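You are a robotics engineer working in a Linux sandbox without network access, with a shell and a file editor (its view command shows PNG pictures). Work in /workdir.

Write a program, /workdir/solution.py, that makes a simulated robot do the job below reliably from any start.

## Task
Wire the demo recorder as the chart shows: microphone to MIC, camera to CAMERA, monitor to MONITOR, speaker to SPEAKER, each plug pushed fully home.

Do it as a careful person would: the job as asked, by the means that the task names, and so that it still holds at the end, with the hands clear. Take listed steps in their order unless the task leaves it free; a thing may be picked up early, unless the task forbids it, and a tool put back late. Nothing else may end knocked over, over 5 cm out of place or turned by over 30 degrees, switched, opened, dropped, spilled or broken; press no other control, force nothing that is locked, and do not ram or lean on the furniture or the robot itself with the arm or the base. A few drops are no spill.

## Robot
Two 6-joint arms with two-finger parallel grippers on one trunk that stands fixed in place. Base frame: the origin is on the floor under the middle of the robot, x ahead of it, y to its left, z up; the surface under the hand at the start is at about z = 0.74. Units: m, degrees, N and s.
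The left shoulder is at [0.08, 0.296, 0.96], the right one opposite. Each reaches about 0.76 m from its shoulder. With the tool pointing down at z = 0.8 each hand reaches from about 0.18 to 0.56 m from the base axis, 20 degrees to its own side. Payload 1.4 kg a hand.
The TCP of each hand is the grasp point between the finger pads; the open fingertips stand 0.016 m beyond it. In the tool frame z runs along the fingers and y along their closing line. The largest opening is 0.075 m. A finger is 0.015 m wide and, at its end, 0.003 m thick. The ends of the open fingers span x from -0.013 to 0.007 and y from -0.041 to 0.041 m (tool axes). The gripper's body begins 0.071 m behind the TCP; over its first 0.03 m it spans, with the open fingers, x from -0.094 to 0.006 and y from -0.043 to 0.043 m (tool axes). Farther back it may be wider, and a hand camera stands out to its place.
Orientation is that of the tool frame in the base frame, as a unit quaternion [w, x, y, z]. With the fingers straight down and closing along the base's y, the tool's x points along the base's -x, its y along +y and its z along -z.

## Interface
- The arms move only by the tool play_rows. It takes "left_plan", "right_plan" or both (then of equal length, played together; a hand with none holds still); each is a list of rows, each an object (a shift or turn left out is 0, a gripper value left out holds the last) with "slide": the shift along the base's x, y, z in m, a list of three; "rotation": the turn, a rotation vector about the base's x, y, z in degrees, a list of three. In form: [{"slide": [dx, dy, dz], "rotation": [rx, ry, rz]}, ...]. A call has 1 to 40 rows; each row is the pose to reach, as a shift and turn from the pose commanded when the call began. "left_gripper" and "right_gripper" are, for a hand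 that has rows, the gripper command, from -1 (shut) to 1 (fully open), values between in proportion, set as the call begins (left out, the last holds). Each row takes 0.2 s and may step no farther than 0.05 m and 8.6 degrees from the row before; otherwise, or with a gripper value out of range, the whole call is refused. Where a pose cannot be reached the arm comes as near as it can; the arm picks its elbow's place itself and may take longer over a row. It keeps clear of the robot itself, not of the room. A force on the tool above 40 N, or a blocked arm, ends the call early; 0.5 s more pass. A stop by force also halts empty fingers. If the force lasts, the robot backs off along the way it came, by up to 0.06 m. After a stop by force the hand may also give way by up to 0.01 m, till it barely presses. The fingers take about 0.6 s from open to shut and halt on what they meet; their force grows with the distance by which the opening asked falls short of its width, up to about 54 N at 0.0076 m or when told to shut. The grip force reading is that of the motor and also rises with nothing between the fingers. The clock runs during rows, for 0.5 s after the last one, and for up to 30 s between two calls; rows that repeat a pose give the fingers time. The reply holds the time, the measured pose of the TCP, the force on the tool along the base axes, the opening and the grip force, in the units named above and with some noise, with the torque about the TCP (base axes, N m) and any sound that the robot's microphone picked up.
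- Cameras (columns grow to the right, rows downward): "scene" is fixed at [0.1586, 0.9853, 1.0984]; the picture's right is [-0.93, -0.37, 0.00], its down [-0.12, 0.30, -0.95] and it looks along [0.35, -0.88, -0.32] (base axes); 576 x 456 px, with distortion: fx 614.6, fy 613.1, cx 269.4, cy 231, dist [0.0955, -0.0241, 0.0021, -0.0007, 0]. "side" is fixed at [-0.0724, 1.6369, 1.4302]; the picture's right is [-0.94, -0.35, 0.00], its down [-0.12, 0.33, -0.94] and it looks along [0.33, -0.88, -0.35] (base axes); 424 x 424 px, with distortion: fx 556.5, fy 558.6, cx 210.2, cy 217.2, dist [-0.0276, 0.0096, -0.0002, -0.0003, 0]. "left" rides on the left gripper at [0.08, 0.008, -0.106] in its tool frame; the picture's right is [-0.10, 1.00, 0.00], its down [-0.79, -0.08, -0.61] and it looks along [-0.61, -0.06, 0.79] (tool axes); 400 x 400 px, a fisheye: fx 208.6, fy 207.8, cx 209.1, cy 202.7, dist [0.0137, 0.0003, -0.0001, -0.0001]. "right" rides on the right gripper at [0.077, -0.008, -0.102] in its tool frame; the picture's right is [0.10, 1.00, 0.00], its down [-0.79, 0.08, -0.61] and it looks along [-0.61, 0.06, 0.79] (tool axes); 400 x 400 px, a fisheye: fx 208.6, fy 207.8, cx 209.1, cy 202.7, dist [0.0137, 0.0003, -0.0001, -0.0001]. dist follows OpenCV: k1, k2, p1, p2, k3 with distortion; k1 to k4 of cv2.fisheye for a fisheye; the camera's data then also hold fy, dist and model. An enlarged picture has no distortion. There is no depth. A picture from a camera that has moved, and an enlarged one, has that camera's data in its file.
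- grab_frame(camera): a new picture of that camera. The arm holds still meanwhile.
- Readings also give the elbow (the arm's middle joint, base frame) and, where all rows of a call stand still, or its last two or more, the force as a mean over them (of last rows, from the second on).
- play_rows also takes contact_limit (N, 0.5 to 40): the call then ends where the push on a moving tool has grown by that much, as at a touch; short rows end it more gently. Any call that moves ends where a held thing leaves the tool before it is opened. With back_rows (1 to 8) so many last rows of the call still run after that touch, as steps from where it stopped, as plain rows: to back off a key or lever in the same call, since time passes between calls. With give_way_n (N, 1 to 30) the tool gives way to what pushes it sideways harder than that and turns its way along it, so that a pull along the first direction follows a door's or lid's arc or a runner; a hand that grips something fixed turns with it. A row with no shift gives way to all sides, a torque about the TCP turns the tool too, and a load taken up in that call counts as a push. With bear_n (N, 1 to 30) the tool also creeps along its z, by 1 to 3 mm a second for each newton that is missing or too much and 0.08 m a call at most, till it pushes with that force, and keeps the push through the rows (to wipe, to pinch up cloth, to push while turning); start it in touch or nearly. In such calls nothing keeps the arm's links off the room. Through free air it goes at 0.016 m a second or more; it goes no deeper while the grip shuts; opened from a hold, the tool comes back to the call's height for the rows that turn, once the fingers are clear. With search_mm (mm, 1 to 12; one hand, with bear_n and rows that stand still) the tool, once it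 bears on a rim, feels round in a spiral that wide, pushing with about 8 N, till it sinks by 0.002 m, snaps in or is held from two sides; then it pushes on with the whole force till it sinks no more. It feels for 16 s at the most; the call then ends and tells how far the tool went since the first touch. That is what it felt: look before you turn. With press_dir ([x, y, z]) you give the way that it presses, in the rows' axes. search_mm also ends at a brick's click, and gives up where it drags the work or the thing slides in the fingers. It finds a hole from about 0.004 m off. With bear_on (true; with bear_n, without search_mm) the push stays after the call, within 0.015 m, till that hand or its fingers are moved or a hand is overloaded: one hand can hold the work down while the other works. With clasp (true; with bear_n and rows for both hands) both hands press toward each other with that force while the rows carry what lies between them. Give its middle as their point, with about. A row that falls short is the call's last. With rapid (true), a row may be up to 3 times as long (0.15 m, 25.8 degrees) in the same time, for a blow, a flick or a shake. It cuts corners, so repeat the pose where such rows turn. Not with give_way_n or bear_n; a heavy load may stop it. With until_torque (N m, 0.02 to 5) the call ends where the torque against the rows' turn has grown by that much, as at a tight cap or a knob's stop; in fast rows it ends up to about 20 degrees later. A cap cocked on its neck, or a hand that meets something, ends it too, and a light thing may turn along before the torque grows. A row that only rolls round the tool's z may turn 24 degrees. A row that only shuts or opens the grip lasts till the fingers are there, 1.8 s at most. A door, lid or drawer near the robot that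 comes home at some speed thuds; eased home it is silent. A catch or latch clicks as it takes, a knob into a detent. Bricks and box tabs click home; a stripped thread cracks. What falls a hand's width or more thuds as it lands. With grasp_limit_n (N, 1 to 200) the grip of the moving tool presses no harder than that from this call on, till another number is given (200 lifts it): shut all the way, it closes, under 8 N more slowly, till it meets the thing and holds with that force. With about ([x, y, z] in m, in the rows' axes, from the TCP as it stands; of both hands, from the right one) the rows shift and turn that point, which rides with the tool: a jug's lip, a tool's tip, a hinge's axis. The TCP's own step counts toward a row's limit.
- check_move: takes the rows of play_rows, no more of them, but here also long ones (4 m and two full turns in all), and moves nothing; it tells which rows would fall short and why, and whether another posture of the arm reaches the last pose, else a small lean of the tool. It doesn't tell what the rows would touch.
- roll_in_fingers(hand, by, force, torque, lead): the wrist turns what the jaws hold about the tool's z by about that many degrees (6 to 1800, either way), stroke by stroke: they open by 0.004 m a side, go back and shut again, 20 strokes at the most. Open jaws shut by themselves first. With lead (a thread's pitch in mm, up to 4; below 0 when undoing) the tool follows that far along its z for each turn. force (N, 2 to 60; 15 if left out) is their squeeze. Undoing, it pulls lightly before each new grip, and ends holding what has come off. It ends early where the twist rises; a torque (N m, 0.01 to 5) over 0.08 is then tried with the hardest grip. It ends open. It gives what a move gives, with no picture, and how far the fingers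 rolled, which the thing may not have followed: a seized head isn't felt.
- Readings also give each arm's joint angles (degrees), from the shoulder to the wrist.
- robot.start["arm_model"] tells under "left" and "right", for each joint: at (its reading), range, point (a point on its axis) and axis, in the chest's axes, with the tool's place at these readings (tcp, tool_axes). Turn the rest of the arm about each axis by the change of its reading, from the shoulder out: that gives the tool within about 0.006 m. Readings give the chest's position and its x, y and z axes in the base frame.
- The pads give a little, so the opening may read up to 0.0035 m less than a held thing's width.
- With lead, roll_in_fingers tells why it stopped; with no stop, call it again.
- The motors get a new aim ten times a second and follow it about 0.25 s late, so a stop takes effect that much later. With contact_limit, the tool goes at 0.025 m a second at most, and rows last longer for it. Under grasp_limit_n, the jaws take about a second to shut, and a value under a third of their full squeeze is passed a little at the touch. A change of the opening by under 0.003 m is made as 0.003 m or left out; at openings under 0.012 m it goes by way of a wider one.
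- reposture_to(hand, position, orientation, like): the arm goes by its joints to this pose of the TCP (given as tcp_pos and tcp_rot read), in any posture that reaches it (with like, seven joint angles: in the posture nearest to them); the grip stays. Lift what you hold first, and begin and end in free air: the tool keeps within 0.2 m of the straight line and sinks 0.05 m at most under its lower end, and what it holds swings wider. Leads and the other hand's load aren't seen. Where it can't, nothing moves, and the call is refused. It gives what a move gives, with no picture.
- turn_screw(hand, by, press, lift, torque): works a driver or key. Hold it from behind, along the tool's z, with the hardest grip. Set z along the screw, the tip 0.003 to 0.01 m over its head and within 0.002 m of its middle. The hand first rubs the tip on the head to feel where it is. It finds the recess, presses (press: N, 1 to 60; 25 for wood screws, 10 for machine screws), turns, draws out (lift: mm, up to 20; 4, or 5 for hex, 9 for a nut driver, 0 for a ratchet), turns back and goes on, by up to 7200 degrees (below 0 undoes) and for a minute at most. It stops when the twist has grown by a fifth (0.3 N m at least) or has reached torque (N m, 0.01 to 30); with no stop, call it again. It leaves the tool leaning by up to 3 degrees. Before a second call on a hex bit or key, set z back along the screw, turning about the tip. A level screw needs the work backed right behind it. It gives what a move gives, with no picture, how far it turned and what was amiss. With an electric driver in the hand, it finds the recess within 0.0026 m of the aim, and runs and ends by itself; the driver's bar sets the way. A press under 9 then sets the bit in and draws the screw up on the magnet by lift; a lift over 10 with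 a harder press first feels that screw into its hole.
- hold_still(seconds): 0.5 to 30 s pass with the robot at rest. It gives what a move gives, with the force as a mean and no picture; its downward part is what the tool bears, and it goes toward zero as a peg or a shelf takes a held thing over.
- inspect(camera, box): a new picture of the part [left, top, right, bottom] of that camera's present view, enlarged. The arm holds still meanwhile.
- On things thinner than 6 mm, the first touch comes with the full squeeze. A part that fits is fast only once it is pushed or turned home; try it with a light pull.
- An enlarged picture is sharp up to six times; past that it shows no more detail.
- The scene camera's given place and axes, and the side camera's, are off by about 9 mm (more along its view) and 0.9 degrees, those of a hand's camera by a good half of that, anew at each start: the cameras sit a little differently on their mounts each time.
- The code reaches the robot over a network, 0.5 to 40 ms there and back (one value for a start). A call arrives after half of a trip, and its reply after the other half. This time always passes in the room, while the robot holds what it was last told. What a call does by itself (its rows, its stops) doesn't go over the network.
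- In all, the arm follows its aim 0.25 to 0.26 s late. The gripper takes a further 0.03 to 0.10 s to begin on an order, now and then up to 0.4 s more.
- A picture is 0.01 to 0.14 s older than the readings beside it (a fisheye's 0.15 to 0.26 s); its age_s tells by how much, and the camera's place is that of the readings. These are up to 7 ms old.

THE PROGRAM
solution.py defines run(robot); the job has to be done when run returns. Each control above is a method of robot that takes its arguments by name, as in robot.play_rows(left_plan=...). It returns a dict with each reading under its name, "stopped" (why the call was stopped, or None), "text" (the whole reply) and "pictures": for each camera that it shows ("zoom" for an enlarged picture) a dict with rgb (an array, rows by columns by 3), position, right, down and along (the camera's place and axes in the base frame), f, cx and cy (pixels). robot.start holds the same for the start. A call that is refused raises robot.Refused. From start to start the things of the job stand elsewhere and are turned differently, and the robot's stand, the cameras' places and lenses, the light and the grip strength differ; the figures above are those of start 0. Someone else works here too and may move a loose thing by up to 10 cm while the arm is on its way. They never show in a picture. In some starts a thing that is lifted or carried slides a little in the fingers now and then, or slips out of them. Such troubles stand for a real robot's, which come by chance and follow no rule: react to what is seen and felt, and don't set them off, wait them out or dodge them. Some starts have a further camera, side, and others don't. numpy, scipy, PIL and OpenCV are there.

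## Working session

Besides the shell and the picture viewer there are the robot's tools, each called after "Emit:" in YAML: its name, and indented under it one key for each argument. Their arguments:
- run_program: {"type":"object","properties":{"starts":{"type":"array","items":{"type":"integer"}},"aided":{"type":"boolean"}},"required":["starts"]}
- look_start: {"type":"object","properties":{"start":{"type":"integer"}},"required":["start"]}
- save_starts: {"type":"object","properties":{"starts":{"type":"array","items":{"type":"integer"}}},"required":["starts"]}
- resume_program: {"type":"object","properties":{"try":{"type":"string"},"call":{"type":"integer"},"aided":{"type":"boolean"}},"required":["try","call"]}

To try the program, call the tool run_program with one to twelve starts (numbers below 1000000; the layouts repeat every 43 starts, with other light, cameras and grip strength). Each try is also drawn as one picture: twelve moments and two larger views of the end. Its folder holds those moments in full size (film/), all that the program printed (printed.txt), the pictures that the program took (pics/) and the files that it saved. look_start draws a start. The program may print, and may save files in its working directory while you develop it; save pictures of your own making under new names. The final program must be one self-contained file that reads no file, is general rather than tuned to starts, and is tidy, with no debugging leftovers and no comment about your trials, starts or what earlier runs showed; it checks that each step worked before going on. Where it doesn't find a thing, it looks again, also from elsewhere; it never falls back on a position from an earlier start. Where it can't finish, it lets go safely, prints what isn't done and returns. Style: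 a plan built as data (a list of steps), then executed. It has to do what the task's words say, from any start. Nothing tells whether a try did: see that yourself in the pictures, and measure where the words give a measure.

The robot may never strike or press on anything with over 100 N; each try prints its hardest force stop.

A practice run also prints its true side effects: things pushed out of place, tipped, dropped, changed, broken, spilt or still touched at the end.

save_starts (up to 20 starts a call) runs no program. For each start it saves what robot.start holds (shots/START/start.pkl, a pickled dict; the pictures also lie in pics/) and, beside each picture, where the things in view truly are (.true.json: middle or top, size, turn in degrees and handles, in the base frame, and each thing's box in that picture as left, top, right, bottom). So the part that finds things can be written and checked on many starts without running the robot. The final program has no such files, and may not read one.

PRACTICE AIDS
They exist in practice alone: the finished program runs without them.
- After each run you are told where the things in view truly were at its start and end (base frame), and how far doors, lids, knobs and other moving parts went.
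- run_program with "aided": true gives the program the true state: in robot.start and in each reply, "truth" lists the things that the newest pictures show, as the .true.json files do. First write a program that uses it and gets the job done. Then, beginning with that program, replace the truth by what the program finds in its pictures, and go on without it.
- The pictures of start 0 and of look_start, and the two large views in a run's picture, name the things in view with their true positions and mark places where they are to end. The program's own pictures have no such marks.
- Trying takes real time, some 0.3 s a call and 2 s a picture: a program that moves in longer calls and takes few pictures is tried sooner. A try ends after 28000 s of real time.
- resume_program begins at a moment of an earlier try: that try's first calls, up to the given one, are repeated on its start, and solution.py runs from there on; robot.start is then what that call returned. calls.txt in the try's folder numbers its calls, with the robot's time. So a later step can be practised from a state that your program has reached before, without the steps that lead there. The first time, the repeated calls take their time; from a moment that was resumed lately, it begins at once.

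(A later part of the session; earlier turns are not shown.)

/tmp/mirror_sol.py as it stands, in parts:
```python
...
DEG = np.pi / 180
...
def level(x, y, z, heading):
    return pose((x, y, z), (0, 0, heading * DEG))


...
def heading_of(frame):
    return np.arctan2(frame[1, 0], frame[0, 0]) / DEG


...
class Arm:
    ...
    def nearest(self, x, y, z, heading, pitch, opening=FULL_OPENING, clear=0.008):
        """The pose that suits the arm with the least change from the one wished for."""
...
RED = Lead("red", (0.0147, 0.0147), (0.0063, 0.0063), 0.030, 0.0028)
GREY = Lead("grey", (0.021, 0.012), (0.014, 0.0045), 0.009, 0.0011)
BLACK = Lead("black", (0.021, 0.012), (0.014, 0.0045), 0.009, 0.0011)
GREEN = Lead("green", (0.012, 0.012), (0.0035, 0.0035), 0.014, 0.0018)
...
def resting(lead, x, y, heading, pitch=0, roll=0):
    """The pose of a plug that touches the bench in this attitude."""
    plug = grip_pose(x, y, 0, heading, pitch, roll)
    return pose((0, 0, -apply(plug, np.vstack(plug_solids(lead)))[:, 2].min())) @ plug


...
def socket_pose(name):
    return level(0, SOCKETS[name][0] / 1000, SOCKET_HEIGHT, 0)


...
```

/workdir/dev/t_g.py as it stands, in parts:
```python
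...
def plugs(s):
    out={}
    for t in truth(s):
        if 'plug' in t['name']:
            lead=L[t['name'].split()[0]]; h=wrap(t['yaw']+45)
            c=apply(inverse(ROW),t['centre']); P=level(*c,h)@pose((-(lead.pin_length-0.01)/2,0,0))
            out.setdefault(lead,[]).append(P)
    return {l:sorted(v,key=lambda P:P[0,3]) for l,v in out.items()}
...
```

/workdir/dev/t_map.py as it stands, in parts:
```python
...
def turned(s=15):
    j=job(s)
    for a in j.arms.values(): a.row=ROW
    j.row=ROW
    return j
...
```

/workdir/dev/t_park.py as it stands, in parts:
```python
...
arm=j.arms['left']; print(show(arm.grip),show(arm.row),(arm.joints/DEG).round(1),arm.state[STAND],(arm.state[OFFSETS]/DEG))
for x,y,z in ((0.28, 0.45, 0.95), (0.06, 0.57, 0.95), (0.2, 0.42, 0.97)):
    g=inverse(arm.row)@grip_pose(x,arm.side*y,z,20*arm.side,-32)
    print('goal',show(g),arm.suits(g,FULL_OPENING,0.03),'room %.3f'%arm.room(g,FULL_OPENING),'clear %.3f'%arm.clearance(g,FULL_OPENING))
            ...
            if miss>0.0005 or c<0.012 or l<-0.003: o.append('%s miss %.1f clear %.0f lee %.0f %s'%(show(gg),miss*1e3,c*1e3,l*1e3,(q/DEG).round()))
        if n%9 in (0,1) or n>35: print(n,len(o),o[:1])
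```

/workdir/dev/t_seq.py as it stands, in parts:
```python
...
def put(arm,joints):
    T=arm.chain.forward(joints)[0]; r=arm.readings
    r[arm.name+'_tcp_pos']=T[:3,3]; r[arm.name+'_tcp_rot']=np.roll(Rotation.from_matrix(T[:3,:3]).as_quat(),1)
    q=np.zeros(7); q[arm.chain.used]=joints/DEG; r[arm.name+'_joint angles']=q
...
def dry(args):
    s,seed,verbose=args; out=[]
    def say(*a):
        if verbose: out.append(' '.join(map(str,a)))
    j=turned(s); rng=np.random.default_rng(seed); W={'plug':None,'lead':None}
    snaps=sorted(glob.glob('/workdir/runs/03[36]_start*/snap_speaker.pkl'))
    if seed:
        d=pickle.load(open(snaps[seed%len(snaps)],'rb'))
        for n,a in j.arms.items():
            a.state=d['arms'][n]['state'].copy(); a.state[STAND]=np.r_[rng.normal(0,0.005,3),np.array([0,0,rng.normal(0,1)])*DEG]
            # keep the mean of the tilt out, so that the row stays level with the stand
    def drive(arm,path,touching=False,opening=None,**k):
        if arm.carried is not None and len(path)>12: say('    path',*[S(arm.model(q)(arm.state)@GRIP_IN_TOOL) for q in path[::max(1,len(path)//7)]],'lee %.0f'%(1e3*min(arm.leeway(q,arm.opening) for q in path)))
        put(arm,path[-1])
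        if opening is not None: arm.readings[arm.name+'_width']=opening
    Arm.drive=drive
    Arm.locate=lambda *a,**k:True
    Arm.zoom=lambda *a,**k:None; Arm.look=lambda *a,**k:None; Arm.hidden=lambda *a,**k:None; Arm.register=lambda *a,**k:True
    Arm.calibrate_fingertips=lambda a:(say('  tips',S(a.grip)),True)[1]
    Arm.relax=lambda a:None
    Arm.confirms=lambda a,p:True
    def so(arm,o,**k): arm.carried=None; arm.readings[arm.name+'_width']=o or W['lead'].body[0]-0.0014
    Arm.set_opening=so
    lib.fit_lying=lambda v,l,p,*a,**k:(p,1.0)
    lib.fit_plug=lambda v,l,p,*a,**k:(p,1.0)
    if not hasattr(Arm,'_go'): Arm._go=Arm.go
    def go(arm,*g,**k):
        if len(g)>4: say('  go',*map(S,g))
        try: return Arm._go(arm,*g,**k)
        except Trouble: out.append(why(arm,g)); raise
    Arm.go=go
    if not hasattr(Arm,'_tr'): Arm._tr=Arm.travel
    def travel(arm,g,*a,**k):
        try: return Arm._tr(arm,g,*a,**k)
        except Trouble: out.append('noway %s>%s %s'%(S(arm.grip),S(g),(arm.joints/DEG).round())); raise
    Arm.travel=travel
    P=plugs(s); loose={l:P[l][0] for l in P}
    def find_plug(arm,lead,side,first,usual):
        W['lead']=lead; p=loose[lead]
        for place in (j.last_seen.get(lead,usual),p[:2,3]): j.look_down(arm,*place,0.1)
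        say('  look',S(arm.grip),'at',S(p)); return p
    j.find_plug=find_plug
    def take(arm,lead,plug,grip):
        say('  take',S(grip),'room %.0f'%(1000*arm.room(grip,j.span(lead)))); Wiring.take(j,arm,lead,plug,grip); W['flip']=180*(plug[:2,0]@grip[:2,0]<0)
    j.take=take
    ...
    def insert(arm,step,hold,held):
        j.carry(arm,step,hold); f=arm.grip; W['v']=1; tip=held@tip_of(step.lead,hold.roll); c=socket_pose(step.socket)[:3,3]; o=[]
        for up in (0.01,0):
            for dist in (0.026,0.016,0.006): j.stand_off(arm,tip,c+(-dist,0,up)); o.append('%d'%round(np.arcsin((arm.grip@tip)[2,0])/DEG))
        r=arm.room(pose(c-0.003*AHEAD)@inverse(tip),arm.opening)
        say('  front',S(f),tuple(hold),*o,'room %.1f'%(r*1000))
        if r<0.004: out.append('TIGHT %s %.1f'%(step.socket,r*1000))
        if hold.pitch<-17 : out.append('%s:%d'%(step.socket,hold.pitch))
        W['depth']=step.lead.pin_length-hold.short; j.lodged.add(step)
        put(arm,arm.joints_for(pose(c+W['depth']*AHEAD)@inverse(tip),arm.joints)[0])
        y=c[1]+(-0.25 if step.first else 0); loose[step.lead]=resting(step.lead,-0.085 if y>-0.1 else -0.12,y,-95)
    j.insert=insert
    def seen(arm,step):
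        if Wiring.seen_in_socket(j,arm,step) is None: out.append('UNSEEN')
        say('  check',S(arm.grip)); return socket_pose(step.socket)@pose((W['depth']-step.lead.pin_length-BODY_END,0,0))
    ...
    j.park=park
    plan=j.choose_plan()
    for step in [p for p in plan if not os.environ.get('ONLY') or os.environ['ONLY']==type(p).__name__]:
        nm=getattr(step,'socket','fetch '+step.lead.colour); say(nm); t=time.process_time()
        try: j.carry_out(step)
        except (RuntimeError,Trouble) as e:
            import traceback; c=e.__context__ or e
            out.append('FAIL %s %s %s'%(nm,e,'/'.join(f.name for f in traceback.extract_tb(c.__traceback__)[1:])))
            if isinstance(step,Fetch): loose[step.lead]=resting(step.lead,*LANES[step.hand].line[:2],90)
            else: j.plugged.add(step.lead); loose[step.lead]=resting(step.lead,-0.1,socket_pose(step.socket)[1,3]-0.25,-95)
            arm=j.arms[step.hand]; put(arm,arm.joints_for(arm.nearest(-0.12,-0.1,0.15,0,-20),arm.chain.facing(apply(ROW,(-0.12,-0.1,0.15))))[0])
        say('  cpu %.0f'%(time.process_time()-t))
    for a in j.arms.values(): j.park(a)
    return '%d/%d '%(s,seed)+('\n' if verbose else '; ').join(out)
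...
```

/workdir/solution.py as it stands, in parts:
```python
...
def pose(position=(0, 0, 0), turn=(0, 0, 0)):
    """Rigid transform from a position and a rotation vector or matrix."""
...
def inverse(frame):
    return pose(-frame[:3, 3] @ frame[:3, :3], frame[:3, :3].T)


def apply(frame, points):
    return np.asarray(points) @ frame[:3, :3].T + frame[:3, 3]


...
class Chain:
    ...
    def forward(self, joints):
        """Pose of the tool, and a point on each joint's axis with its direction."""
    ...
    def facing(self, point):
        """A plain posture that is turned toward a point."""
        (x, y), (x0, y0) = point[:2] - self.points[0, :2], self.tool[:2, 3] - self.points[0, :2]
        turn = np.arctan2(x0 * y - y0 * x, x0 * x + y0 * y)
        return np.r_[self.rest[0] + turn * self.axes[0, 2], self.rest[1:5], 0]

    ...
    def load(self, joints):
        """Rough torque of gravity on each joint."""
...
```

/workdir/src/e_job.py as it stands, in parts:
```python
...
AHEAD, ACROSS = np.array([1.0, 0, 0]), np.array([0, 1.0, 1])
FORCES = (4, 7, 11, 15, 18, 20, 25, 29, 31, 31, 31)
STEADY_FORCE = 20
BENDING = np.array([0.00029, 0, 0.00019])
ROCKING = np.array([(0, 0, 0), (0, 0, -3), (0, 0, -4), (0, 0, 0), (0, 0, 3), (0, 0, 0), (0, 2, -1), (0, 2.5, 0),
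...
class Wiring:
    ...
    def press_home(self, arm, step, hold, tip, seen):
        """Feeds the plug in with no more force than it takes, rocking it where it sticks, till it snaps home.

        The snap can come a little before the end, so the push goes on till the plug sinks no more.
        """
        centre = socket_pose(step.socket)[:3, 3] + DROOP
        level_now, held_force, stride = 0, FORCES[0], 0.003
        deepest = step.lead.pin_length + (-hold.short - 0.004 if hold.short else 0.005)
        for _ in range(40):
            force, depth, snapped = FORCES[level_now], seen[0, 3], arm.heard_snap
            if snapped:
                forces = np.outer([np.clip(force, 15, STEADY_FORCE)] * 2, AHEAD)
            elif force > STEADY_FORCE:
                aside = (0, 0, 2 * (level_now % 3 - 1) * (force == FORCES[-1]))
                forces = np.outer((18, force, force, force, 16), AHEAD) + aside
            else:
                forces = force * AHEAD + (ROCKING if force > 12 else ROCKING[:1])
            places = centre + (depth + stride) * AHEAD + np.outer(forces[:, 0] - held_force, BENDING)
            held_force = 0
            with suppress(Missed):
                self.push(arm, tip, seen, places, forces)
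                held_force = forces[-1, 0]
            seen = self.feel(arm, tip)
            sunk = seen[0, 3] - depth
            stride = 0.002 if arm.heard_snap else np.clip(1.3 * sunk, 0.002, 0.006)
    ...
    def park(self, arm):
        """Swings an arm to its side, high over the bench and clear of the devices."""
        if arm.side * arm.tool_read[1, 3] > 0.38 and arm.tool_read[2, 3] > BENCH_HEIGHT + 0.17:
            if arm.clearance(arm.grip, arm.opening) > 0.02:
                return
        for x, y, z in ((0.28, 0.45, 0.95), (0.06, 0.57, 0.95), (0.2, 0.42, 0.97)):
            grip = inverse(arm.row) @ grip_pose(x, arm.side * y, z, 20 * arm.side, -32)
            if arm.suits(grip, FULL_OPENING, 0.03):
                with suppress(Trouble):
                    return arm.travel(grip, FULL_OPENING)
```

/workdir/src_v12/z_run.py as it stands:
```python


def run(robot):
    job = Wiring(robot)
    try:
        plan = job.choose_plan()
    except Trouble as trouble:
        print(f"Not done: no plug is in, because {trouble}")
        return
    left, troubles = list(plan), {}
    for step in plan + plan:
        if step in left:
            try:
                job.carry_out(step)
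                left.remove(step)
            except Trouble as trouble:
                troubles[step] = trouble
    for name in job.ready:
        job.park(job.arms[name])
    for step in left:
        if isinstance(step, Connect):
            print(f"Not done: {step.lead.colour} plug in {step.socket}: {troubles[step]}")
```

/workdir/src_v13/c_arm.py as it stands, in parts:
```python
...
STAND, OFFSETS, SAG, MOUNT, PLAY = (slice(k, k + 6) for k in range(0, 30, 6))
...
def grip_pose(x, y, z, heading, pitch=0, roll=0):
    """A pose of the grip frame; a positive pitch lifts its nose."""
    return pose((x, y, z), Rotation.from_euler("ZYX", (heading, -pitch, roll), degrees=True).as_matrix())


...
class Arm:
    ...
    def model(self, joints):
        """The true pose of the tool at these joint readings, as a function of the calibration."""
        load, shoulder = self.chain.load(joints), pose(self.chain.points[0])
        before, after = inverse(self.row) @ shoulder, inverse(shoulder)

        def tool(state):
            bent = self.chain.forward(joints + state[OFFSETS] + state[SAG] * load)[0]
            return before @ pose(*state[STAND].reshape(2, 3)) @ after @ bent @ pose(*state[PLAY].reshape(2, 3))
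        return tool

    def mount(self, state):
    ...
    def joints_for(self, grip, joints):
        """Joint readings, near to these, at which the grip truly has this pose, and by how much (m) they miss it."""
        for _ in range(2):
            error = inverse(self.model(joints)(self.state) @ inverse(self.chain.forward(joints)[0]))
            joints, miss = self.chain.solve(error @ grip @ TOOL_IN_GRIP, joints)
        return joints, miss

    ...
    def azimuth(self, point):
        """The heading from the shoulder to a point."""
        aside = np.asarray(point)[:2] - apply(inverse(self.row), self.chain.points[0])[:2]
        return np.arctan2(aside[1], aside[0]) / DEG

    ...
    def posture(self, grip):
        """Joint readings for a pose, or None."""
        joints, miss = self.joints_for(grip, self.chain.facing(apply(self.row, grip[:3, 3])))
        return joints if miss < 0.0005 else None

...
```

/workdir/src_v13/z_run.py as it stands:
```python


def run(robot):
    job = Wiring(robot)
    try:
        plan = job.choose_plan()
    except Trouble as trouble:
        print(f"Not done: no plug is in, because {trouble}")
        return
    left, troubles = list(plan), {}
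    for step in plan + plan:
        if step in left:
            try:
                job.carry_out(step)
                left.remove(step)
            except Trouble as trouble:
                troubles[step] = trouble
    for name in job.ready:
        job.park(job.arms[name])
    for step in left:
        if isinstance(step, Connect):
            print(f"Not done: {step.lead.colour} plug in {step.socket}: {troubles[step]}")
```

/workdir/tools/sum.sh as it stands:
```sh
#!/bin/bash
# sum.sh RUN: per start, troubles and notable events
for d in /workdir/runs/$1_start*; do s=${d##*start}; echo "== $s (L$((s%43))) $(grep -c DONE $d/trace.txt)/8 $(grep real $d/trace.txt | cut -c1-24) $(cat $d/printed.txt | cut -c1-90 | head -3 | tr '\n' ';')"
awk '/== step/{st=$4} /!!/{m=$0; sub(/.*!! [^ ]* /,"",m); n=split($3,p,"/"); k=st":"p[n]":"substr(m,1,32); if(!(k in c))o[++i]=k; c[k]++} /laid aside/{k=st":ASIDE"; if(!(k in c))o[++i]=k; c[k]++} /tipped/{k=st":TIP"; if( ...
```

```bash
cd /workdir && cat > /tmp/e.py <<'EOF'
def sub(path, old, new):
    s = open(path).read()
    assert s.count(old) == 1, (path, old, s.count(old))
    open(path, 'w').write(s.replace(old, new))
C,J='src/c_arm.py','src/e_job.py'
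sub(C, '''        load, shoulder = self.chain.load(joints), pose(self.chain.points[0])
        before, after = inverse(self.row) @ shoulder, inverse(shoulder)

        def tool(state):
            bent = self.chain.forward(joints + state[OFFSETS] + state[SAG] * load)[0]
            return before @ pose(*state[STAND].reshape(2, 3)) @ after @ bent @ pose(*state[PLAY].reshape(2, 3))
        return tool
''', '''        load = self.chain.load(joints)

        def tool(state):
            bent = self.chain.forward(joints + state[OFFSETS] + state[SAG] * load)[0]
            return self.base(state) @ bent @ pose(*state[PLAY].reshape(2, 3))
        return tool

    def base(self, state):
        """Pose of the base frame in the row frame."""
        shoulder, stand = self.chain.points[0], pose(*state[STAND].reshape(2, 3))
        stand[:3, 3] += shoulder - stand[:3, :3] @ shoulder
        return inverse(self.row) @ stand
''')
sub(C, "aside = np.asarray(point)[:2] - apply(inverse(self.row), self.chain.points[0])[:2]",
       "aside = np.asarray(point)[:2] - apply(self.base(self.state), self.chain.points[0])[:2]")
sub(C, "joints, miss = self.joints_for(grip, self.chain.facing(apply(self.row, grip[:3, 3])))",
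       "joints, miss = self.joints_for(grip, self.chain.facing(apply(inverse(self.base(self.state)), grip[:3, 3])))")
sub(J, '''        for x, y, z in ((0.28, 0.45, 0.95), (0.06, 0.57, 0.95), (0.2, 0.42, 0.97)):
            grip = inverse(arm.row) @ grip_pose(x, arm.side * y, z, 20 * arm.side, -32)
''', '''        for x, y, z in ((0.28, 0.45, 0.95), (0.06, 0.57, 0.95), (0.2, 0.42, 0.97), (0.38, 0.5, 0.95)):
            grip = arm.base(arm.state) @ grip_pose(x, arm.side * y, z, 20 * arm.side, -32)
''')
EOF
python3 /tmp/e.py && awk 'length>120{print FILENAME": "FNR}' src/*.py; grep -n "\.row" src/*.py
cat > tools/mirror.sh <<'EOF'
#!/bin/bash
cd /workdir; tools/build.sh src/z_run.py dev/_opt.py dev/trace.py dev/mirror.py && sed -i 's/abs(aside + 0.06) < 0.015/abs(aside - 0.06) < 0.015/' solution.py
EOF
chmod +x tools/mirror.sh; tools/mirror.sh; cd dev; sed -i 's/g=inverse(arm.row)@grip_pose/g=arm.base(arm.state)@grip_pose/; s/(0.2, 0.42, 0.97)):/(0.2, 0.42, 0.97), (0.38,0.5,0.95)):/; s/if n%9 in (0,1) or n>35/if n<1/' t_park.py; OMP_NUM_THREADS=1 python3 t_park.py; sed -i 's/LANES\[step.hand\]/lane_of(j.arms[step.hand])/' t_seq.py; time OMP_NUM_THREADS=1 python3 t_seq.py 0,3
```

```text
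src/c_arm.py:133:        self.row, self.state, self.covariance = row, CALIBRATION_MEAN.copy(), np.diag(CALIBRATION_SPREAD ** 2)
src/c_arm.py:148:        return inverse(self.row) @ stand
src/c_arm.py:177:            state[:3] -= self.row[:3, :3] @ common_shift(view, search, hidden)[1]
src/e_job.py:79:    return arm.side * heading_of(arm.row) > 25
src/e_job.py:134:        self.robot, self.row, self.ready, self.tipping = robot, None, set(), 1
src/e_job.py:154:            rows = [self.row] if self.row is not None and attempt < 3 else guess_rows(views, 0.6 / (1 + attempt))
src/e_job.py:172:                    self.row = level(*row[:2, 3], BENCH_HEIGHT, heading_of(row))
src/e_job.py:202:        if self.row is None:
src/e_job.py:204:        right.assume(self.row)
(-89.5 168.2 51.0 | -0.3 0.2 0.1) (345.0 -300.0 740.0 | -54.0 0.0 0.0) [51.9 62.  54.2 35.4 93.6  4.4] [ 0.1  0.1 -0.  -0.  -0.  -0.1] [ 0.  -1.5  0.4 -3.  -0.9  0.8]
goal (-631.6 489.0 205.2 | 65.2 31.2 -0.6) True room 0.063 clear 0.623
0 0 []
goal (-871.3 416.1 201.4 | 65.2 31.2 -0.6) True room 0.066 clear 0.818
0 8 ['(-491.6 295.7 140.0 | 33.4 16.1 -0.2) miss 0.0 clear 424 lee -6 [ 26. -18. 138.  48.  94.  12.]']
goal (-666.5 410.7 224.1 | 65.2 31.2 -0.6) True room 0.028 clear 0.634
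0 2 ['(-559.7 365.8 196.5 | 53.1 25.5 -0.5) miss 0.0 clear 508 lee -5 [ -4. -14. 123.  70.  91.   3.]']
goal (-597.2 595.4 206.6 | 65.2 31.2 -0.6) True room 0.011 clear 0.636
0 0 []Traceback (most recent call last):
  File "/workdir/dev/t_seq.py", line 106, in <module>
    [print(dry((s,k,False)),flush=True) for k in range(*eval(sys.argv[1])) for s in (10,15,39)]
           ~~~^^^^^^^^^^^^^
  File "/workdir/dev/t_seq.py", line 93, in dry
    try: j.carry_out(step)
         ~~~~~~~~~~~^^^^^^
  File "/workdir/dev/lib.py", line 1799, in carry_out
    if (self.connect if plugging else self.fetch)(arm, step):
       ~~~~~~~~~~~~~~~~~~~~~~~~~~~~~~~~~~~~~~~~~~^^^^^^^^^^^
  File "/workdir/dev/lib.py", line 1749, in fetch
    self.take(arm, step.lead, plug, self.any_grasp(arm, step.lead, plug))
    ~~~~~~~~~^^^^^^^^^^^^^^^^^^^^^^^^^^^^^^^^^^^^^^^^^^^^^^^^^^^^^^^^^^^^
  File "/workdir/dev/t_seq.py", line 62, in take
    say('  take',S(grip),'room %.0f'%(1000*arm.room(grip,j.span(lead)))); Wiring.take(j,arm,lead,plug,grip); W['flip']=180*(plug[:2,0]@grip[:2,0]<0)
                                                                          ~~~~~~~~~~~^^^^^^^^^^^^^^^^^^^^^^
  File "/workdir/dev/lib.py", line 1389, in take
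    arm.follow([arm.aim - arm.sag + arm.strain(grip[:3, 3], (0, 0, -3))])
    ~~~~~~~~~~^^^^^^^^^^^^^^^^^^^^^^^^^^^^^^^^^^^^^^^^^^^^^^^^^^^^^^^^^^^
  File "/workdir/dev/lib.py", line 653, in follow
    reply = self.play(rows)
  File "/workdir/dev/lib.py", line 628, in play
    reply = self.robot.play_rows(**{f"{self.name}_plan": as_plan(rows)}, **options)
            ^^^^^^^^^^^^^^^^^^^^
AttributeError: 'R' object has no attribute 'play_rows'

real	0m16.302s
user	0m16.214s
sys	0m0.080s
```

```bash
cd /workdir/dev && sed -i 's/    Arm.relax=lambda a:None/    Arm.relax=lambda a:None; Arm.follow=lambda a,t:None/' t_seq.py; time OMP_NUM_THREADS=1 timeout 550 python3 t_seq.py 0,3
```

```text
10/0 microphone:-23; camera:-20
15/0 microphone:-23; camera:-20
39/0 microphone:-23; camera:-20
10/1 microphone:-23; camera:-20
15/1 microphone:-23; camera:-20
39/1 microphone:-23; camera:-20
10/2 microphone:-23; camera:-20
15/2 microphone:-23; camera:-20
39/2 microphone:-23; camera:-20
real	3m53.695s
user	3m53.417s
sys	0m0.063s
```

```bash
cd /workdir/dev && python3 - <<'EOF'
s=open('t_seq.py').read()
s=s.replace("j=turned(s); rng=","j=turned(s); RR=level(0,0,0,-45)@level(0.5,float(os.environ.get('Y0',-0.015)),0.74,0); j.row=RR; [setattr(a,'row',RR) for a in j.arms.values()]; [put(a,np.array([-a.side*0-40*0,7.6,95.9,76.4,89.7,0])*DEG+np.array([1,0,0,0,0,1])*(0 if a.side>0 else -60)*DEG*a.chain.axes[0,2]) for a in j.arms.values()]; rng=")
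s=s.replace("P=plugs(s); loose={l:P[l][0] for l in P}","P=plugs(s); opp={RED:GREEN,GREEN:RED,GREY:BLACK,BLACK:GREY}; loose={opp[l]:resting(opp[l],P[l][0][0,3],-P[l][0][1,3],-heading_of(P[l][0])) for l in P}")
s=s.replace("y=c[1]+(-0.25 if step.first else 0); loose[step.lead]=resting(step.lead,-0.085 if y>-0.1 else -0.12,y,-95)","y=c[1]+(0.25 if step.first else 0); loose[step.lead]=resting(step.lead,-0.085 if y<0.1 else -0.12,y,95)")
s=s.replace("socket_pose(step.socket)[1,3]-0.25,-95)","socket_pose(step.socket)[1,3]+0.25,95)").replace(".line[:2],90)",".line[:2],-90)").replace("arm.nearest(-0.12,-0.1,0.15,0,-20),arm.chain.facing(apply(ROW,(-0.12,-0.1,0.15)))","arm.nearest(-0.12,0.1,0.15,0,-20),arm.chain.facing(apply(RR,(-0.12,0.1,0.15)))")
open('t_seqr.py','w').write(s)
EOF
time OMP_NUM_THREADS=1 timeout 560 python3 t_seqr.py 0,2
```

```text
10/0 
15/0 
39/0 
10/1 
15/1 
39/1 
real	1m42.307s
user	1m42.188s
sys	0m0.087s
```

```bash
cd /workdir/dev && OMP_NUM_THREADS=1 python3 t_seqr.py 10 1 | grep -v "look\|path\|cpu\|  go\|check" | cut -c1-150 | head -50; cd ..; tools/mirror.sh
```

```text
10/1   park right (-55 -346 210|25 -32 0)
  tips (-140 220 45|0 -12 0)
fetch green
  park left (-620 531 210|65 -32 0)
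  tips (-110 80 80|0 -32 0)
  park left (-620 531 210|65 -32 0)
  take (-85 -276 4|11 -24 0) room 10
  lay (-85 8 40|112 -24 0)
speaker
  park left (-620 531 210|65 -32 0)
  take (-87 13 6|-61 -12 0) room 27
  front (-100 -55 60|0 -37 0) (-12, 0.007, 0, 18) 0 0 0 0 0 0 room 17.4
SPEAKER
  park left (-620 531 210|65 -32 0)
  take (-84 -18 5|95 -15 0) room 25
  front (-100 -55 60|0 -39 0) (-15, 0.009, 0, -18) 0 0 0 0 0 0 room 18.1
fetch black
  park left (-620 531 210|65 -32 0)
  take (-24 -329 7|-11 10 0) room 17
  lay (-85 8 40|112 -24 0)
monitor
  park left (-620 531 210|65 -32 0)
  take (-89 17 5|-68 -20 0) room 20
  front (-100 -55 60|0 -40 0) (-17, 0.011, 0, 0) 0 0 0 0 0 0 room 18.8
MONITOR
  park left (-620 531 210|65 -32 0)
  take (-84 78 6|95 0 0) room 80
  front (-100 -3 60|0 -30 0) (0, 0.007, 0, 0) 0 0 0 0 0 0 room 17.2
fetch grey
  park right (-62 -344 210|25 -32 0)
  take (-54 426 7|-5 10 0) room 56
  lay (-135 160 41|85 -25 -13)
CAMERA
  park left (-620 531 210|65 -32 0)
  take (-135 160 4|85 -24 0) room 112
  lay (-100 70 34|155 -24 0)
  take (-105 73 6|-25 0 0) room 90
  front (-100 53 60|0 -30 0) (0, 0.007, 0, 0) 0 0 0 0 0 0 room 56.7
camera
  park left (-620 531 210|65 -32 0)
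  take (-119 272 6|95 0 0) room 161
  front (-100 191 60|0 -30 0) (0, 0.007, 0, 0) 0 0 0 0 0 0 room 154.2
MIC
  park left (-620 531 210|65 -32 0)
  take (-45 385 7|4 17 0) room 41
  lay (-120 260 37|107 17 0)
  take (-120 260 4|107 -24 0) room 111
  lay (-120 260 34|-170 -24 0)
  take (-126 259 6|10 0 0) room 141
  front (-100 109 60|0 -30 0) (0, 0.007, 0, 0) 0 0 0 0 0 0 room 81.3
```

Emit:
run_program:
  starts: [354,397,402,426]

```text
start 354: the program ran to its end; ended at 1075 s after 876 calls; force stops 1, the hardest at 40 N; side effects: none; picture: runs/053_start354/film.png
truly, at the start (base frame, m): red microphone lead middle [0.179, 0.596, 0.744]; red microphone plug middle [0.102, 0.471, 0.747], turned 138.0 degrees; grey video lead middle [0.153, 0.69, 0.743]; grey video plug middle [0.115, 0.559, 0.746], turned 153.0 degrees; grey video plug middle [0.236, 0.797, 0.746], turned -27.0 degrees; black video lead middle [0.734, 0.09, 0.743]; black video plug middle [0.628, 0.004, 0.746], turned 140.0 degrees; black video plug middle [0.8, 0.208, 0.746], turned -40.0 degrees; green speaker lead middle [0.703, 0.133, 0.743]; green speaker plug middle [0.603, 0.037, 0.746], turned 145.0 degrees; green speaker plug middle [0.76, 0.259, 0.746], turned -35.0 degrees
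truly, at the end (base frame, m): red microphone lead middle [0.202, 0.43, 0.781]; red microphone plug middle [0.179, 0.519, 0.78], turned -46.0 degrees; red microphone plug middle [0.299, 0.397, 0.78], turned -45.0 degrees; grey video lead middle [0.233, 0.35, 0.763]; grey video plug middle [0.235, 0.449, 0.78], turned -45.0 degrees; grey video plug middle [0.333, 0.351, 0.781], turned -45.0 degrees; black video lead middle [0.368, 0.213, 0.768]; black video plug middle [0.372, 0.311, 0.78], turned -45.0 degrees; black video plug middle [0.47, 0.214, 0.78], turned -45.0 degrees; green speaker lead middle [0.427, 0.166, 0.769]; green speaker plug middle [0.414, 0.273, 0.78], turned -45.0 degrees; green speaker plug middle [0.538, 0.149, 0.78], turned -45.0 degrees

start 397: the program ran to its end; ended at 1002 s after 808 calls; force stops 0; side effects: none; picture: runs/053_start397/film.png
truly, at the start (base frame, m): red microphone lead middle [0.179, 0.596, 0.744]; red microphone plug middle [0.102, 0.471, 0.747], turned 138.0 degrees; red microphone plug middle [0.294, 0.686, 0.747], turned -42.0 degrees; grey video lead middle [0.153, 0.69, 0.743]; grey video plug middle [0.115, 0.559, 0.746], turned 153.0 degrees; grey video plug middle [0.236, 0.797, 0.746], turned -27.0 degrees; black video lead middle [0.734, 0.09, 0.743]; black video plug middle [0.628, 0.004, 0.746], turned 140.0 degrees; black video plug middle [0.8, 0.208, 0.746], turned -40.0 degrees; green speaker lead middle [0.703, 0.133, 0.743]; green speaker plug middle [0.603, 0.037, 0.746], turned 145.0 degrees; green speaker plug middle [0.76, 0.259, 0.746], turned -35.0 degrees
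truly, at the end (base frame, m): red microphone lead middle [0.203, 0.41, 0.781]; red microphone plug middle [0.18, 0.519, 0.78], turned -46.0 degrees; red microphone plug middle [0.301, 0.398, 0.78], turned -44.0 degrees; grey video lead middle [0.232, 0.35, 0.762]; grey video plug middle [0.235, 0.449, 0.78], turned -45.0 degrees; grey video plug middle [0.333, 0.351, 0.78], turned -45.0 degrees; black video lead middle [0.367, 0.213, 0.77]; black video plug middle [0.372, 0.311, 0.78], turned -44.0 degrees; black video plug middle [0.47, 0.214, 0.78], turned -46.0 degrees; green speaker lead middle [0.427, 0.165, 0.77]; green speaker plug middle [0.414, 0.273, 0.78], turned -44.0 degrees; green speaker plug middle [0.538, 0.149, 0.781], turned -45.0 degrees

start 402: the program ran to its end; ended at 1073 s after 893 calls; force stops 0; side effects: none; picture: runs/053_start402/film.png
truly, at the start (base frame, m): red microphone lead middle [0.147, 0.609, 0.744]; red microphone plug middle [0.068, 0.486, 0.747], turned 137.0 degrees; red microphone plug middle [0.263, 0.698, 0.747], turned -43.0 degrees; grey video lead middle [0.064, 0.653, 0.743]; grey video plug middle [0.001, 0.533, 0.746], turned 142.0 degrees; grey video plug middle [0.167, 0.742, 0.746], turned -38.0 degrees; black video lead middle [0.69, 0.042, 0.744]; black video plug middle [0.593, -0.054, 0.746], turned 145.0 degrees; black video plug middle [0.745, 0.166, 0.746], turned -34.0 degrees; green speaker lead middle [0.739, 0.164, 0.743]; green speaker plug middle [0.661, 0.05, 0.746], turned 156.0 degrees; green speaker plug middle [0.771, 0.299, 0.746], turned -24.0 degrees
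truly, at the end (base frame, m): red microphone lead middle [0.227, 0.449, 0.799]; red microphone plug middle [0.18, 0.519, 0.78], turned -44.0 degrees; red microphone plug middle [0.3, 0.398, 0.78], turned -46.0 degrees; grey video lead middle [0.232, 0.35, 0.762]; grey video plug middle [0.235, 0.449, 0.78], turned -46.0 degrees; grey video plug middle [0.333, 0.351, 0.78], turned -45.0 degrees; black video lead middle [0.369, 0.214, 0.764]; black video plug middle [0.372, 0.311, 0.78], turned -44.0 degrees; black video plug middle [0.47, 0.214, 0.781], turned -45.0 degrees; green speaker lead middle [0.427, 0.166, 0.768]; green speaker plug middle [0.414, 0.273, 0.78], turned -44.0 degrees; green speaker plug middle [0.538, 0.149, 0.78], turned -45.0 degrees

start 426: the program ran to its end; ended at 1082 s after 864 calls; force stops 3, the hardest at 40 N; side effects: none; picture: runs/053_start426/film.png
truly, at the start (base frame, m): red microphone lead middle [0.244, 0.53, 0.767]; red microphone plug middle [0.125, 0.451, 0.747], turned 127.0 degrees; red microphone plug middle [0.355, 0.625, 0.747], turned -53.0 degrees; grey video lead middle [0.04, 0.695, 0.743]; grey video plug middle [0.131, 0.796, 0.746], turned -31.0 degrees; black video lead middle [0.681, 0.03, 0.743]; black video plug middle [0.577, -0.058, 0.746], turned 141.0 degrees; black video plug middle [0.745, 0.15, 0.746], turned -39.0 degrees; green speaker lead middle [0.651, 0.115, 0.743]; green speaker plug middle [0.523, 0.061, 0.746], turned 124.0 degrees; green speaker plug middle [0.75, 0.211, 0.746], turned -56.0 degrees; wiring chart middle [0.631, 0.502, 0.873], turned -47.0 degrees
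truly, at the end (base frame, m): red microphone lead middle [0.187, 0.409, 0.762]; red microphone plug middle [0.18, 0.519, 0.78], turned -47.0 degrees; red microphone plug middle [0.301, 0.398, 0.78], turned 135.0 degrees; grey video lead middle [0.232, 0.35, 0.762]; grey video plug middle [0.235, 0.449, 0.78], turned -45.0 degrees; grey video plug middle [0.333, 0.351, 0.78], turned -45.0 degrees; black video lead middle [0.368, 0.213, 0.767]; black video plug middle [0.372, 0.311, 0.78], turned -44.0 degrees; black video plug middle [0.47, 0.214, 0.78], turned -46.0 degrees; green speaker lead middle [0.426, 0.166, 0.769]; green speaker plug middle [0.414, 0.274, 0.78], turned -45.0 degrees; green speaker plug middle [0.538, 0.149, 0.78], turned -45.0 degrees
```

```bash
cd /workdir && tools/sum.sh 053 2>&1 | cut -c1-260 | head -30; awk '/== step MIC/,/DONE MIC/' runs/053_start354/trace.txt | grep -v "fit#\|spot#" | cut -c1-200 | tail -32; echo; awk '/== step MIC/,/DONE MIC/' runs/053_start397/trace.txt | grep -v "fit#\|spot#" | cut -c1-200 | tail -16
```

```text
== 354 (L10) 8/8  876 real 1328 s cpu 70  
microphone:push:the right arm was stopped: stopp; MIC:push:the right arm was stopped: stopp x4; SPEAKER:turn; 
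== 397 (L10) 8/8  808 real 1212 s cpu 68  
SPEAKER:turn; 
== 402 (L15) 8/8  893 real 1377 s cpu 72  
MIC:see_hold:the plug has slid in the fingers; SPEAKER:turn; 
== 426 (L39) 8/8  864 real 1270 s cpu 68  
microphone:turn; microphone:push:the right arm was stopped: stopp; MIC:push:the right arm was stopped: stopp x4; SPEAKER:turn; 
 313   press_home (23.7 -83.6 40.1 | -0.2 0.0 0.7) F 18 f [-17.  12.  -4.] w 13.6
 315   press_home (27.8 -83.4 40.5 | 0.9 0.0 0.2) F 18 f [-19.  15.   3.] w 13.6
 317   press_home (28.1 -83.2 40.3 | 1.2 0.5 -0.0) F 18 f [-25.  20.   4.] w 13.6
 319   press_home (27.9 -83.3 40.3 | 1.2 0.5 -0.1) F 20 f [-27.  19.   5.] w 13.6
 321   press_home (27.7 -83.6 40.3 | 1.2 0.4 -0.0) F 25 f [-16.  12.  11.] w 13.6
 322    [play_rows] stopped in row 6 (left hand): the arm was blocked (hand on something outside); the commanded pose is now the measured one
 322 !! carry_out/connect/insert/press_home/push the right arm was stopped: stopped in row 6 (left hand): the arm was blocked (hand on something outside); the commanded pose is now the measured one
 323   press_home (28.2 -83.3 40.2 | 1.1 0.5 -0.1) 
 324    [play_rows] stopped in row 9 (left hand): the force on the tool passed its limit at 40 N (the readings are from after the stop); the commanded pose is now the measured one
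 324 !! carry_out/connect/insert/press_home/push the right arm was stopped: stopped in row 9 (left hand): the force on the tool passed its limit at 40 N (the readings are from after the stop); the com
 325   press_home (28.1 -83.3 40.1 | 1.0 0.7 -0.1) 
 326    [play_rows] stopped in row 9 (left hand): the arm was blocked (hand on something outside); the commanded pose is now the measured one
 326 !! carry_out/connect/insert/press_home/push the right arm was stopped: stopped in row 9 (left hand): the arm was blocked (hand on something outside); the commanded pose is now the measured one
 327   press_home (28.0 -83.4 39.9 | 1.0 0.8 -0.1) 
 328    [play_rows] stopped in row 10 (left hand): the arm was blocked (hand on something outside); the commanded pose is now the measured one
 328 !! carry_out/connect/insert/press_home/push the right arm was stopped: stopped in row 10 (left hand): the arm was blocked (hand on something outside); the commanded pose is now the measured one
 329   press_home (28.1 -83.3 40.2 | 1.0 0.9 0.0) 
 338  in socket (-17.0 -84.4 40.1 | 0.2 -1.0 -0.0)
 343  in socket (-16.7 -84.4 40.0 | 0.1 -1.0 -0.1)
 346  use Hold(pitch=-6, pinch=0.007, short=0, roll=-18) room 18.3
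 356   push_again (29.9 -85.2 39.1 | -0.2 0.1 -0.1) 
 358   press_home (29.9 -84.7 38.7 | -0.0 0.3 -0.3) F 4 f [-7.  4. -0.] w 13.6
 360   press_home (29.8 -84.6 39.0 | 0.0 0.4 -0.3) F 7 f [-4.  5. -6.] w 13.6
 362   press_home (29.9 -84.8 39.2 | 0.4 0.4 -0.4) F 11 f [-10.   8.  -7.] w 13.6
 364   press_home (30.3 -84.5 39.2 | 0.3 0.5 -0.2) F 15 f [-13.  12.  -5.] w 13.6
 366   press_home (30.0 -85.0 39.2 | 0.2 0.6 -0.3) F 18 f [-14.  12.  -5.] w 13.6
 368   press_home (30.2 -84.7 39.1 | 0.2 0.6 -0.2) F 20 f [-16.  12.  -5.] w 13.6
 369    [play_rows] heard: snap
 370   press_home (30.5 -84.9 39.5 | -0.0 0.3 -0.2) F 25 f [-7.  7. -1.] w 13.6
 372   press_home (30.7 -84.8 39.3 | 0.2 0.4 -0.4) F 20 f [-15.  14.  -6.] w 13.6
 382  in socket (-16.0 -84.3 40.1 | -0.1 -1.4 0.0)
 382 DONE MIC

 266  hold (9.8 -0.3 6.0 | -0.5 -17.3 0.1)
 279   touch (9.8 -84.2 42.3 | -0.4 -1.4 0.4) F 4 f [-6.  2. -0.] w 13.7 from [-3.8  1.   0.8]
 281   press_home (12.1 -84.2 42.1 | -0.1 0.3 -0.2) F 4 f [-7.  5.  1.] w 13.7
 283   press_home (12.0 -84.6 41.3 | 0.4 0.8 -0.0) F 4 f [-8.  6.  3.] w 13.7
 285   press_home (13.2 -84.5 41.3 | 0.0 0.4 0.0) F 7 f [-8.  7.  0.] w 13.7
 287   press_home (17.3 -84.4 41.5 | -0.3 -0.3 0.2) F 7 f [-9.  6.  2.] w 13.7
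 289   press_home (18.4 -85.0 40.5 | 0.0 0.4 -0.2) F 7 f [-11.   9.   4.] w 13.7
 291   press_home (18.8 -84.9 40.4 | 0.2 0.4 -0.1) F 11 f [-14.  12.   2.] w 13.7
 293   press_home (20.1 -84.9 40.1 | 0.0 0.6 -0.2) F 15 f [-15.  13.   1.] w 13.7
 295   press_home (20.4 -85.0 40.1 | 0.1 0.5 -0.1) F 15 f [-15.  13.  -0.] w 13.7
 296    [play_rows] heard: snap
 297   press_home (28.8 -84.6 41.3 | -0.1 -0.9 0.2) F 18 f [-17.  11.  -1.] w 13.7
 299   press_home (30.2 -84.6 40.9 | -0.0 -0.5 0.2) F 18 f [-18.  15.   3.] w 13.7
 301   press_home (30.4 -84.3 40.6 | 0.0 -0.1 0.2) F 18 f [-18.  16.   2.] w 13.7
 310  in socket (-15.7 -84.3 40.3 | 0.3 -1.1 0.1)
 310 DONE MIC
```

```bash
cd /workdir && python3 - <<'EOF'
import glob,re,collections,numpy as np
levels=(4,7,11,15,18,20,25,29,31,31,31)
snapF=collections.Counter(); adv=collections.defaultdict(list); stop=collections.Counter(); pulses=collections.Counter(); back=[]
for f in sorted(glob.glob('runs/04[6-9]_start*/trace.txt')+glob.glob('runs/05[0-3]_start*/trace.txt')):
    ev=[]; flag=set(); last=None; lastF=0
    for l in open(f):
        if 'heard: snap' in l or re.search(r'\[play_rows\].*snap',l): flag.add('snap')
        if '[play_rows]' in l and 'blocked' in l: flag.add('blocked')
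        if '[play_rows]' in l and 'passed its limit' in l: flag.add('limit')
        if '[play_rows]' in l and 'back' in l: flag.add('back')
        m=re.search(r'press_home \(([-\d.]+) .*?\)( F (\d+))?',l)
        if m and '!!' not in l:
            F=int(m[3]) if m[3] else next((x for x in levels if x>lastF),31)
            ev.append((float(m[1]),F,flag)); flag=set(); lastF=F
        elif 'in socket' in l or '== step' in l:
            for i,(d,F,fl) in enumerate(ev):
                if F>20:
                    pulses[F]+=1
                    for k in fl: stop[F,k]+=1
                    if 'limit' in fl and i: back.append(round(d-ev[i-1][0],1))
                if 'snap' in fl:
                    snapF[F]+=1; adv[F].append(ev[-1][0]-d)
            ev=[]; flag=set(); lastF=0
print('snap at',sorted(snapF.items())); print('pulses',pulses); print(sorted(stop.items())); print('depth change at 40 N stops',back)
for F in sorted(adv): print(F,np.round(np.percentile(adv[F],[0,50,90,100]),1))
EOF
```

```text
snap at [(11, 27), (15, 132), (18, 56), (20, 28), (25, 19), (29, 5), (31, 1)]
pulses Counter({31: 67, 25: 53, 29: 29})
[((25, 'blocked'), 14), ((25, 'snap'), 19), ((29, 'blocked'), 21), ((29, 'limit'), 2), ((29, 'snap'), 5), ((31, 'blocked'), 28), ((31, 'limit'), 36), ((31, 'snap'), 1)]
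depth change at 40 N stops [-0.3, -0.3, -0.2, 0.8, -0.5, -0.2, -0.2, -0.1, 0.0, -0.5, -0.2, -0.3, 0.1, -0.1, 0.1, 0.7, 0.5, -0.2, -0.2, -0.1, -0.1, -0.2, 0.2, 0.0, 0.1, -0.2, -0.1, 0.2, -0.7, 0.0, 2.1, -0.2, -0.1, -0.5, -0.1, -0.3, 0.0, 0.0]
11 [-0.5  0.2  1.3  1.5]
15 [-0.5  0.   0.3  1.4]
18 [-0.3  0.1  0.3  1.6]
20 [-0.4  0.   0.6  1.6]
25 [-0.9 -0.1  0.4  0.7]
29 [-0.6 -0.1  0.3  0.4]
31 [-0.5 -0.5 -0.5 -0.5]
```

```bash
cd /workdir && cat > /tmp/e.py <<'EOF'
def sub(path, old, new):
    s = open(path).read()
    assert s.count(old) == 1, (path, old, s.count(old))
    open(path, 'w').write(s.replace(old, new))
J='src/e_job.py'
sub(J, '''STEADY_FORCE = 20
''', '''STEADY_FORCE, FOLLOW_THROUGH = 20, (15, 25)
''')
sub(J, '''            force, depth, snapped = FORCES[level_now], seen[0, 3], arm.heard_snap
            if snapped:
                forces = np.outer([np.clip(force, 15, STEADY_FORCE)] * 2, AHEAD)
            elif force > STEADY_FORCE:
                aside = (0, 0, 2 * (level_now % 3 - 1) * (force == FORCES[-1]))
                forces = np.outer((18, force, force, force, 16), AHEAD) + aside
            else:
''', '''            depth, snapped = seen[0, 3], arm.heard_snap
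            force = np.clip(FORCES[level_now], *FOLLOW_THROUGH) if snapped else FORCES[level_now]
            if force > STEADY_FORCE:
                aside = (0, 0, 2 * (level_now % 3 - 1) * (force == FORCES[-1]))
                forces = np.outer((18, force, force, force, 16), AHEAD) + aside
            elif snapped:
                forces = np.outer((force, force), AHEAD)
            else:
''')
EOF
python3 /tmp/e.py && tools/build.sh src/z_run.py && awk 'length>120{print FILENAME": "FNR}' solution.py; grep -n "aside + 0.06\|Mirror\|say(" solution.py; cp -r src src_v14; md5sum solution.py; sed -n '/^# -* the job/,/^def socket_pose/p' solution.py | sed -n 8,90p
```

```text
355:        key = np.uint8((abs(ahead) < 0.015) & (abs(aside + 0.06) < 0.015))
764e02f60f5db32669dc07adc8fd1ed9  solution.py
                     defaults=(False, None, None, (0, -18, 18)))
# A lead to lift from the hand's side of the devices and lay out before them, in that hand's lane.
Fetch = namedtuple("Fetch", "hand lead")
# The hanging lead travels along `track` (x, z) and is laid along a `line` (x, y, heading) that begins at the held plug;
# the cable leaves that at `heading`. These are the left arm's lanes for when it works alone, and for when it helps.
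Lane = namedtuple("Lane", "track line heading")
OWN_LANE, HELPER_LANE = Lane((-0.04, 0.37), (-0.1, -0.045, -89), -112), Lane((-0.11, 0.35), (-0.135, 0.2, 90), 90)

TWO_HANDED_PLAN = [Connect("left", RED, "MIC", 1, (-0.135, 0.22, -50), True, (-0.12, 0.15), GREY),
                   Connect("left", RED, "microphone", 1, (-0.11, 0.24, 30)),
                   Connect("left", GREY, "CAMERA", 1, (-0.135, 0.32, -50), True, (-0.14, 0.15)),
                   Connect("left", GREY, "camera", 1, (-0.14, 0.2, 20)),
                   Connect("right", BLACK, "MONITOR", -1, (-0.135, -0.2, 50), True, (-0.12, 0.15), GREEN),
                   Connect("right", BLACK, "monitor", -1, (-0.11, -0.21, -30)),
                   Connect("right", GREEN, "SPEAKER", -1, (-0.135, -0.26, 50), True, (-0.12, 0.15)),
                   Connect("right", GREEN, "speaker", -1, (-0.115, -0.25, -30))]
# For a bench that is turned so far to the left that the right arm reaches no socket. A corner of the robot's stand then
# lies close before the microphone, and only a rolled hand sees past it.
LEFT_HANDED_PLAN = [Fetch("left", RED),
                    Connect("left", RED, "microphone", -1, (-0.095, -0.01, 45), True, rolls=(-18, -23)),
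                    Connect("left", RED, "MIC", -1, (-0.1, 0.0, -50)),
                    Fetch("left", GREY),
                    Connect("left", GREY, "camera", -1, (-0.095, -0.01, 50), True),
                    Connect("left", GREY, "CAMERA", -1, (-0.11, -0.07, -50)),
                    Fetch("right", BLACK),
                    Connect("left", BLACK, "MONITOR", -1, (-0.1, -0.07, 25), True),
                    Connect("left", BLACK, "monitor", -1, (-0.11, -0.22, -30)),
                    Connect("left", GREEN, "SPEAKER", -1, (-0.12, -0.26, 0), True, (-0.1, 0.15)),
                    Connect("left", GREEN, "speaker", -1, (-0.115, -0.27, -30))]
OPPOSITES = [("left", "right"), (RED, GREEN), (GREY, BLACK), ("microphone", "speaker"), ("camera", "monitor"),
             ("MIC", "SPEAKER"), ("CAMERA", "MONITOR")]

# Ways to hold a plug from behind, best first: the grip's pitch on it, and how far behind the middle of its body the
# fingers pinch it. A steep hand needs less room, but meets the device while the plug is still `short` of home.
Hold = namedtuple("Hold", "pitch pinch short roll", defaults=(0, 0))
HOLDS = [Hold(0, 0.007), Hold(-6, 0.007), Hold(-12, 0.007), Hold(-15, 0.009), Hold(-17, 0.011), Hold(-20, 0.013),
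         Hold(-23, 0.003, 0.01), Hold(-28, -0.001, 0.017)]

# How far a plug may be from where it is thought to be: along, across and up; roll, pitch and heading.
ON_BENCH = np.array((0.005, 0.005, 0.0005, DEG, DEG, 10 * DEG))
IN_FINGERS = (0.002, 0.0003, 0.0012, DEG, 4 * DEG, 0.7 * DEG)
IN_SOCKET = (0.004, 0.0005, 0.0005, DEG, DEG, DEG)
# The way of the upper plug while a hanging lead is laid out along x.
LAYING = ((0.25, 0, 0.3), (0.18, 0, 0.21), (0.1, 0, 0.11), (0, 0, 0.04))
# With its elbow straighter than this an arm is so soft that it has to bear on the bench to stay down.
STRETCHED = 62 * DEG
SEARCH_RADII = (0.0025, 0.003, 0.004, 0.004, 0.006, 0.009)
DROOP = np.array([0, 0, 0.0007])
AHEAD, ACROSS = np.array([1.0, 0, 0]), np.array([0, 1.0, 1])
FORCES = (4, 7, 11, 15, 18, 20, 25, 29, 31, 31, 31)
STEADY_FORCE, FOLLOW_THROUGH = 20, (15, 25)
BENDING = np.array([0.00029, 0, 0.00019])
ROCKING = np.array([(0, 0, 0), (0, 0, -3), (0, 0, -4), (0, 0, 0), (0, 0, 3), (0, 0, 0), (0, 2, -1), (0, 2.5, 0),
                    (0, 0, 0), (0, -2, -1), (0, -2.5, 0), (0, 0, 0)])


def mirrored(step):
    """A step of the left-handed plan as it is for a bench that is turned as far to the right."""
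    opposite = dict(OPPOSITES + [pair[::-1] for pair in OPPOSITES])
    step = step._replace(hand=opposite[step.hand], lead=opposite[step.lead])
    if isinstance(step, Fetch):
        return step
    x, y, heading = step.stage
    return step._replace(socket=opposite[step.socket], side=-step.side, stage=(x, -y, -heading),
                         rolls=tuple(-roll for roll in step.rolls))


def works_alone(arm):
    """Whether the bench is turned so far to this arm's side that the other one reaches no socket."""
    return arm.side * heading_of(arm.row) > 25


def home_ground(arm):
    """The y from which an arm looks about: beyond the middle of the row, if that passes close by its shoulder."""
    return -0.28 * arm.side * works_alone(arm)


def lane_of(arm):
    track, (x, y, along), heading = OWN_LANE if works_alone(arm) else HELPER_LANE
    return Lane(track, (x, arm.side * y, arm.side * along), arm.side * heading)


def socket_pose(name):
```

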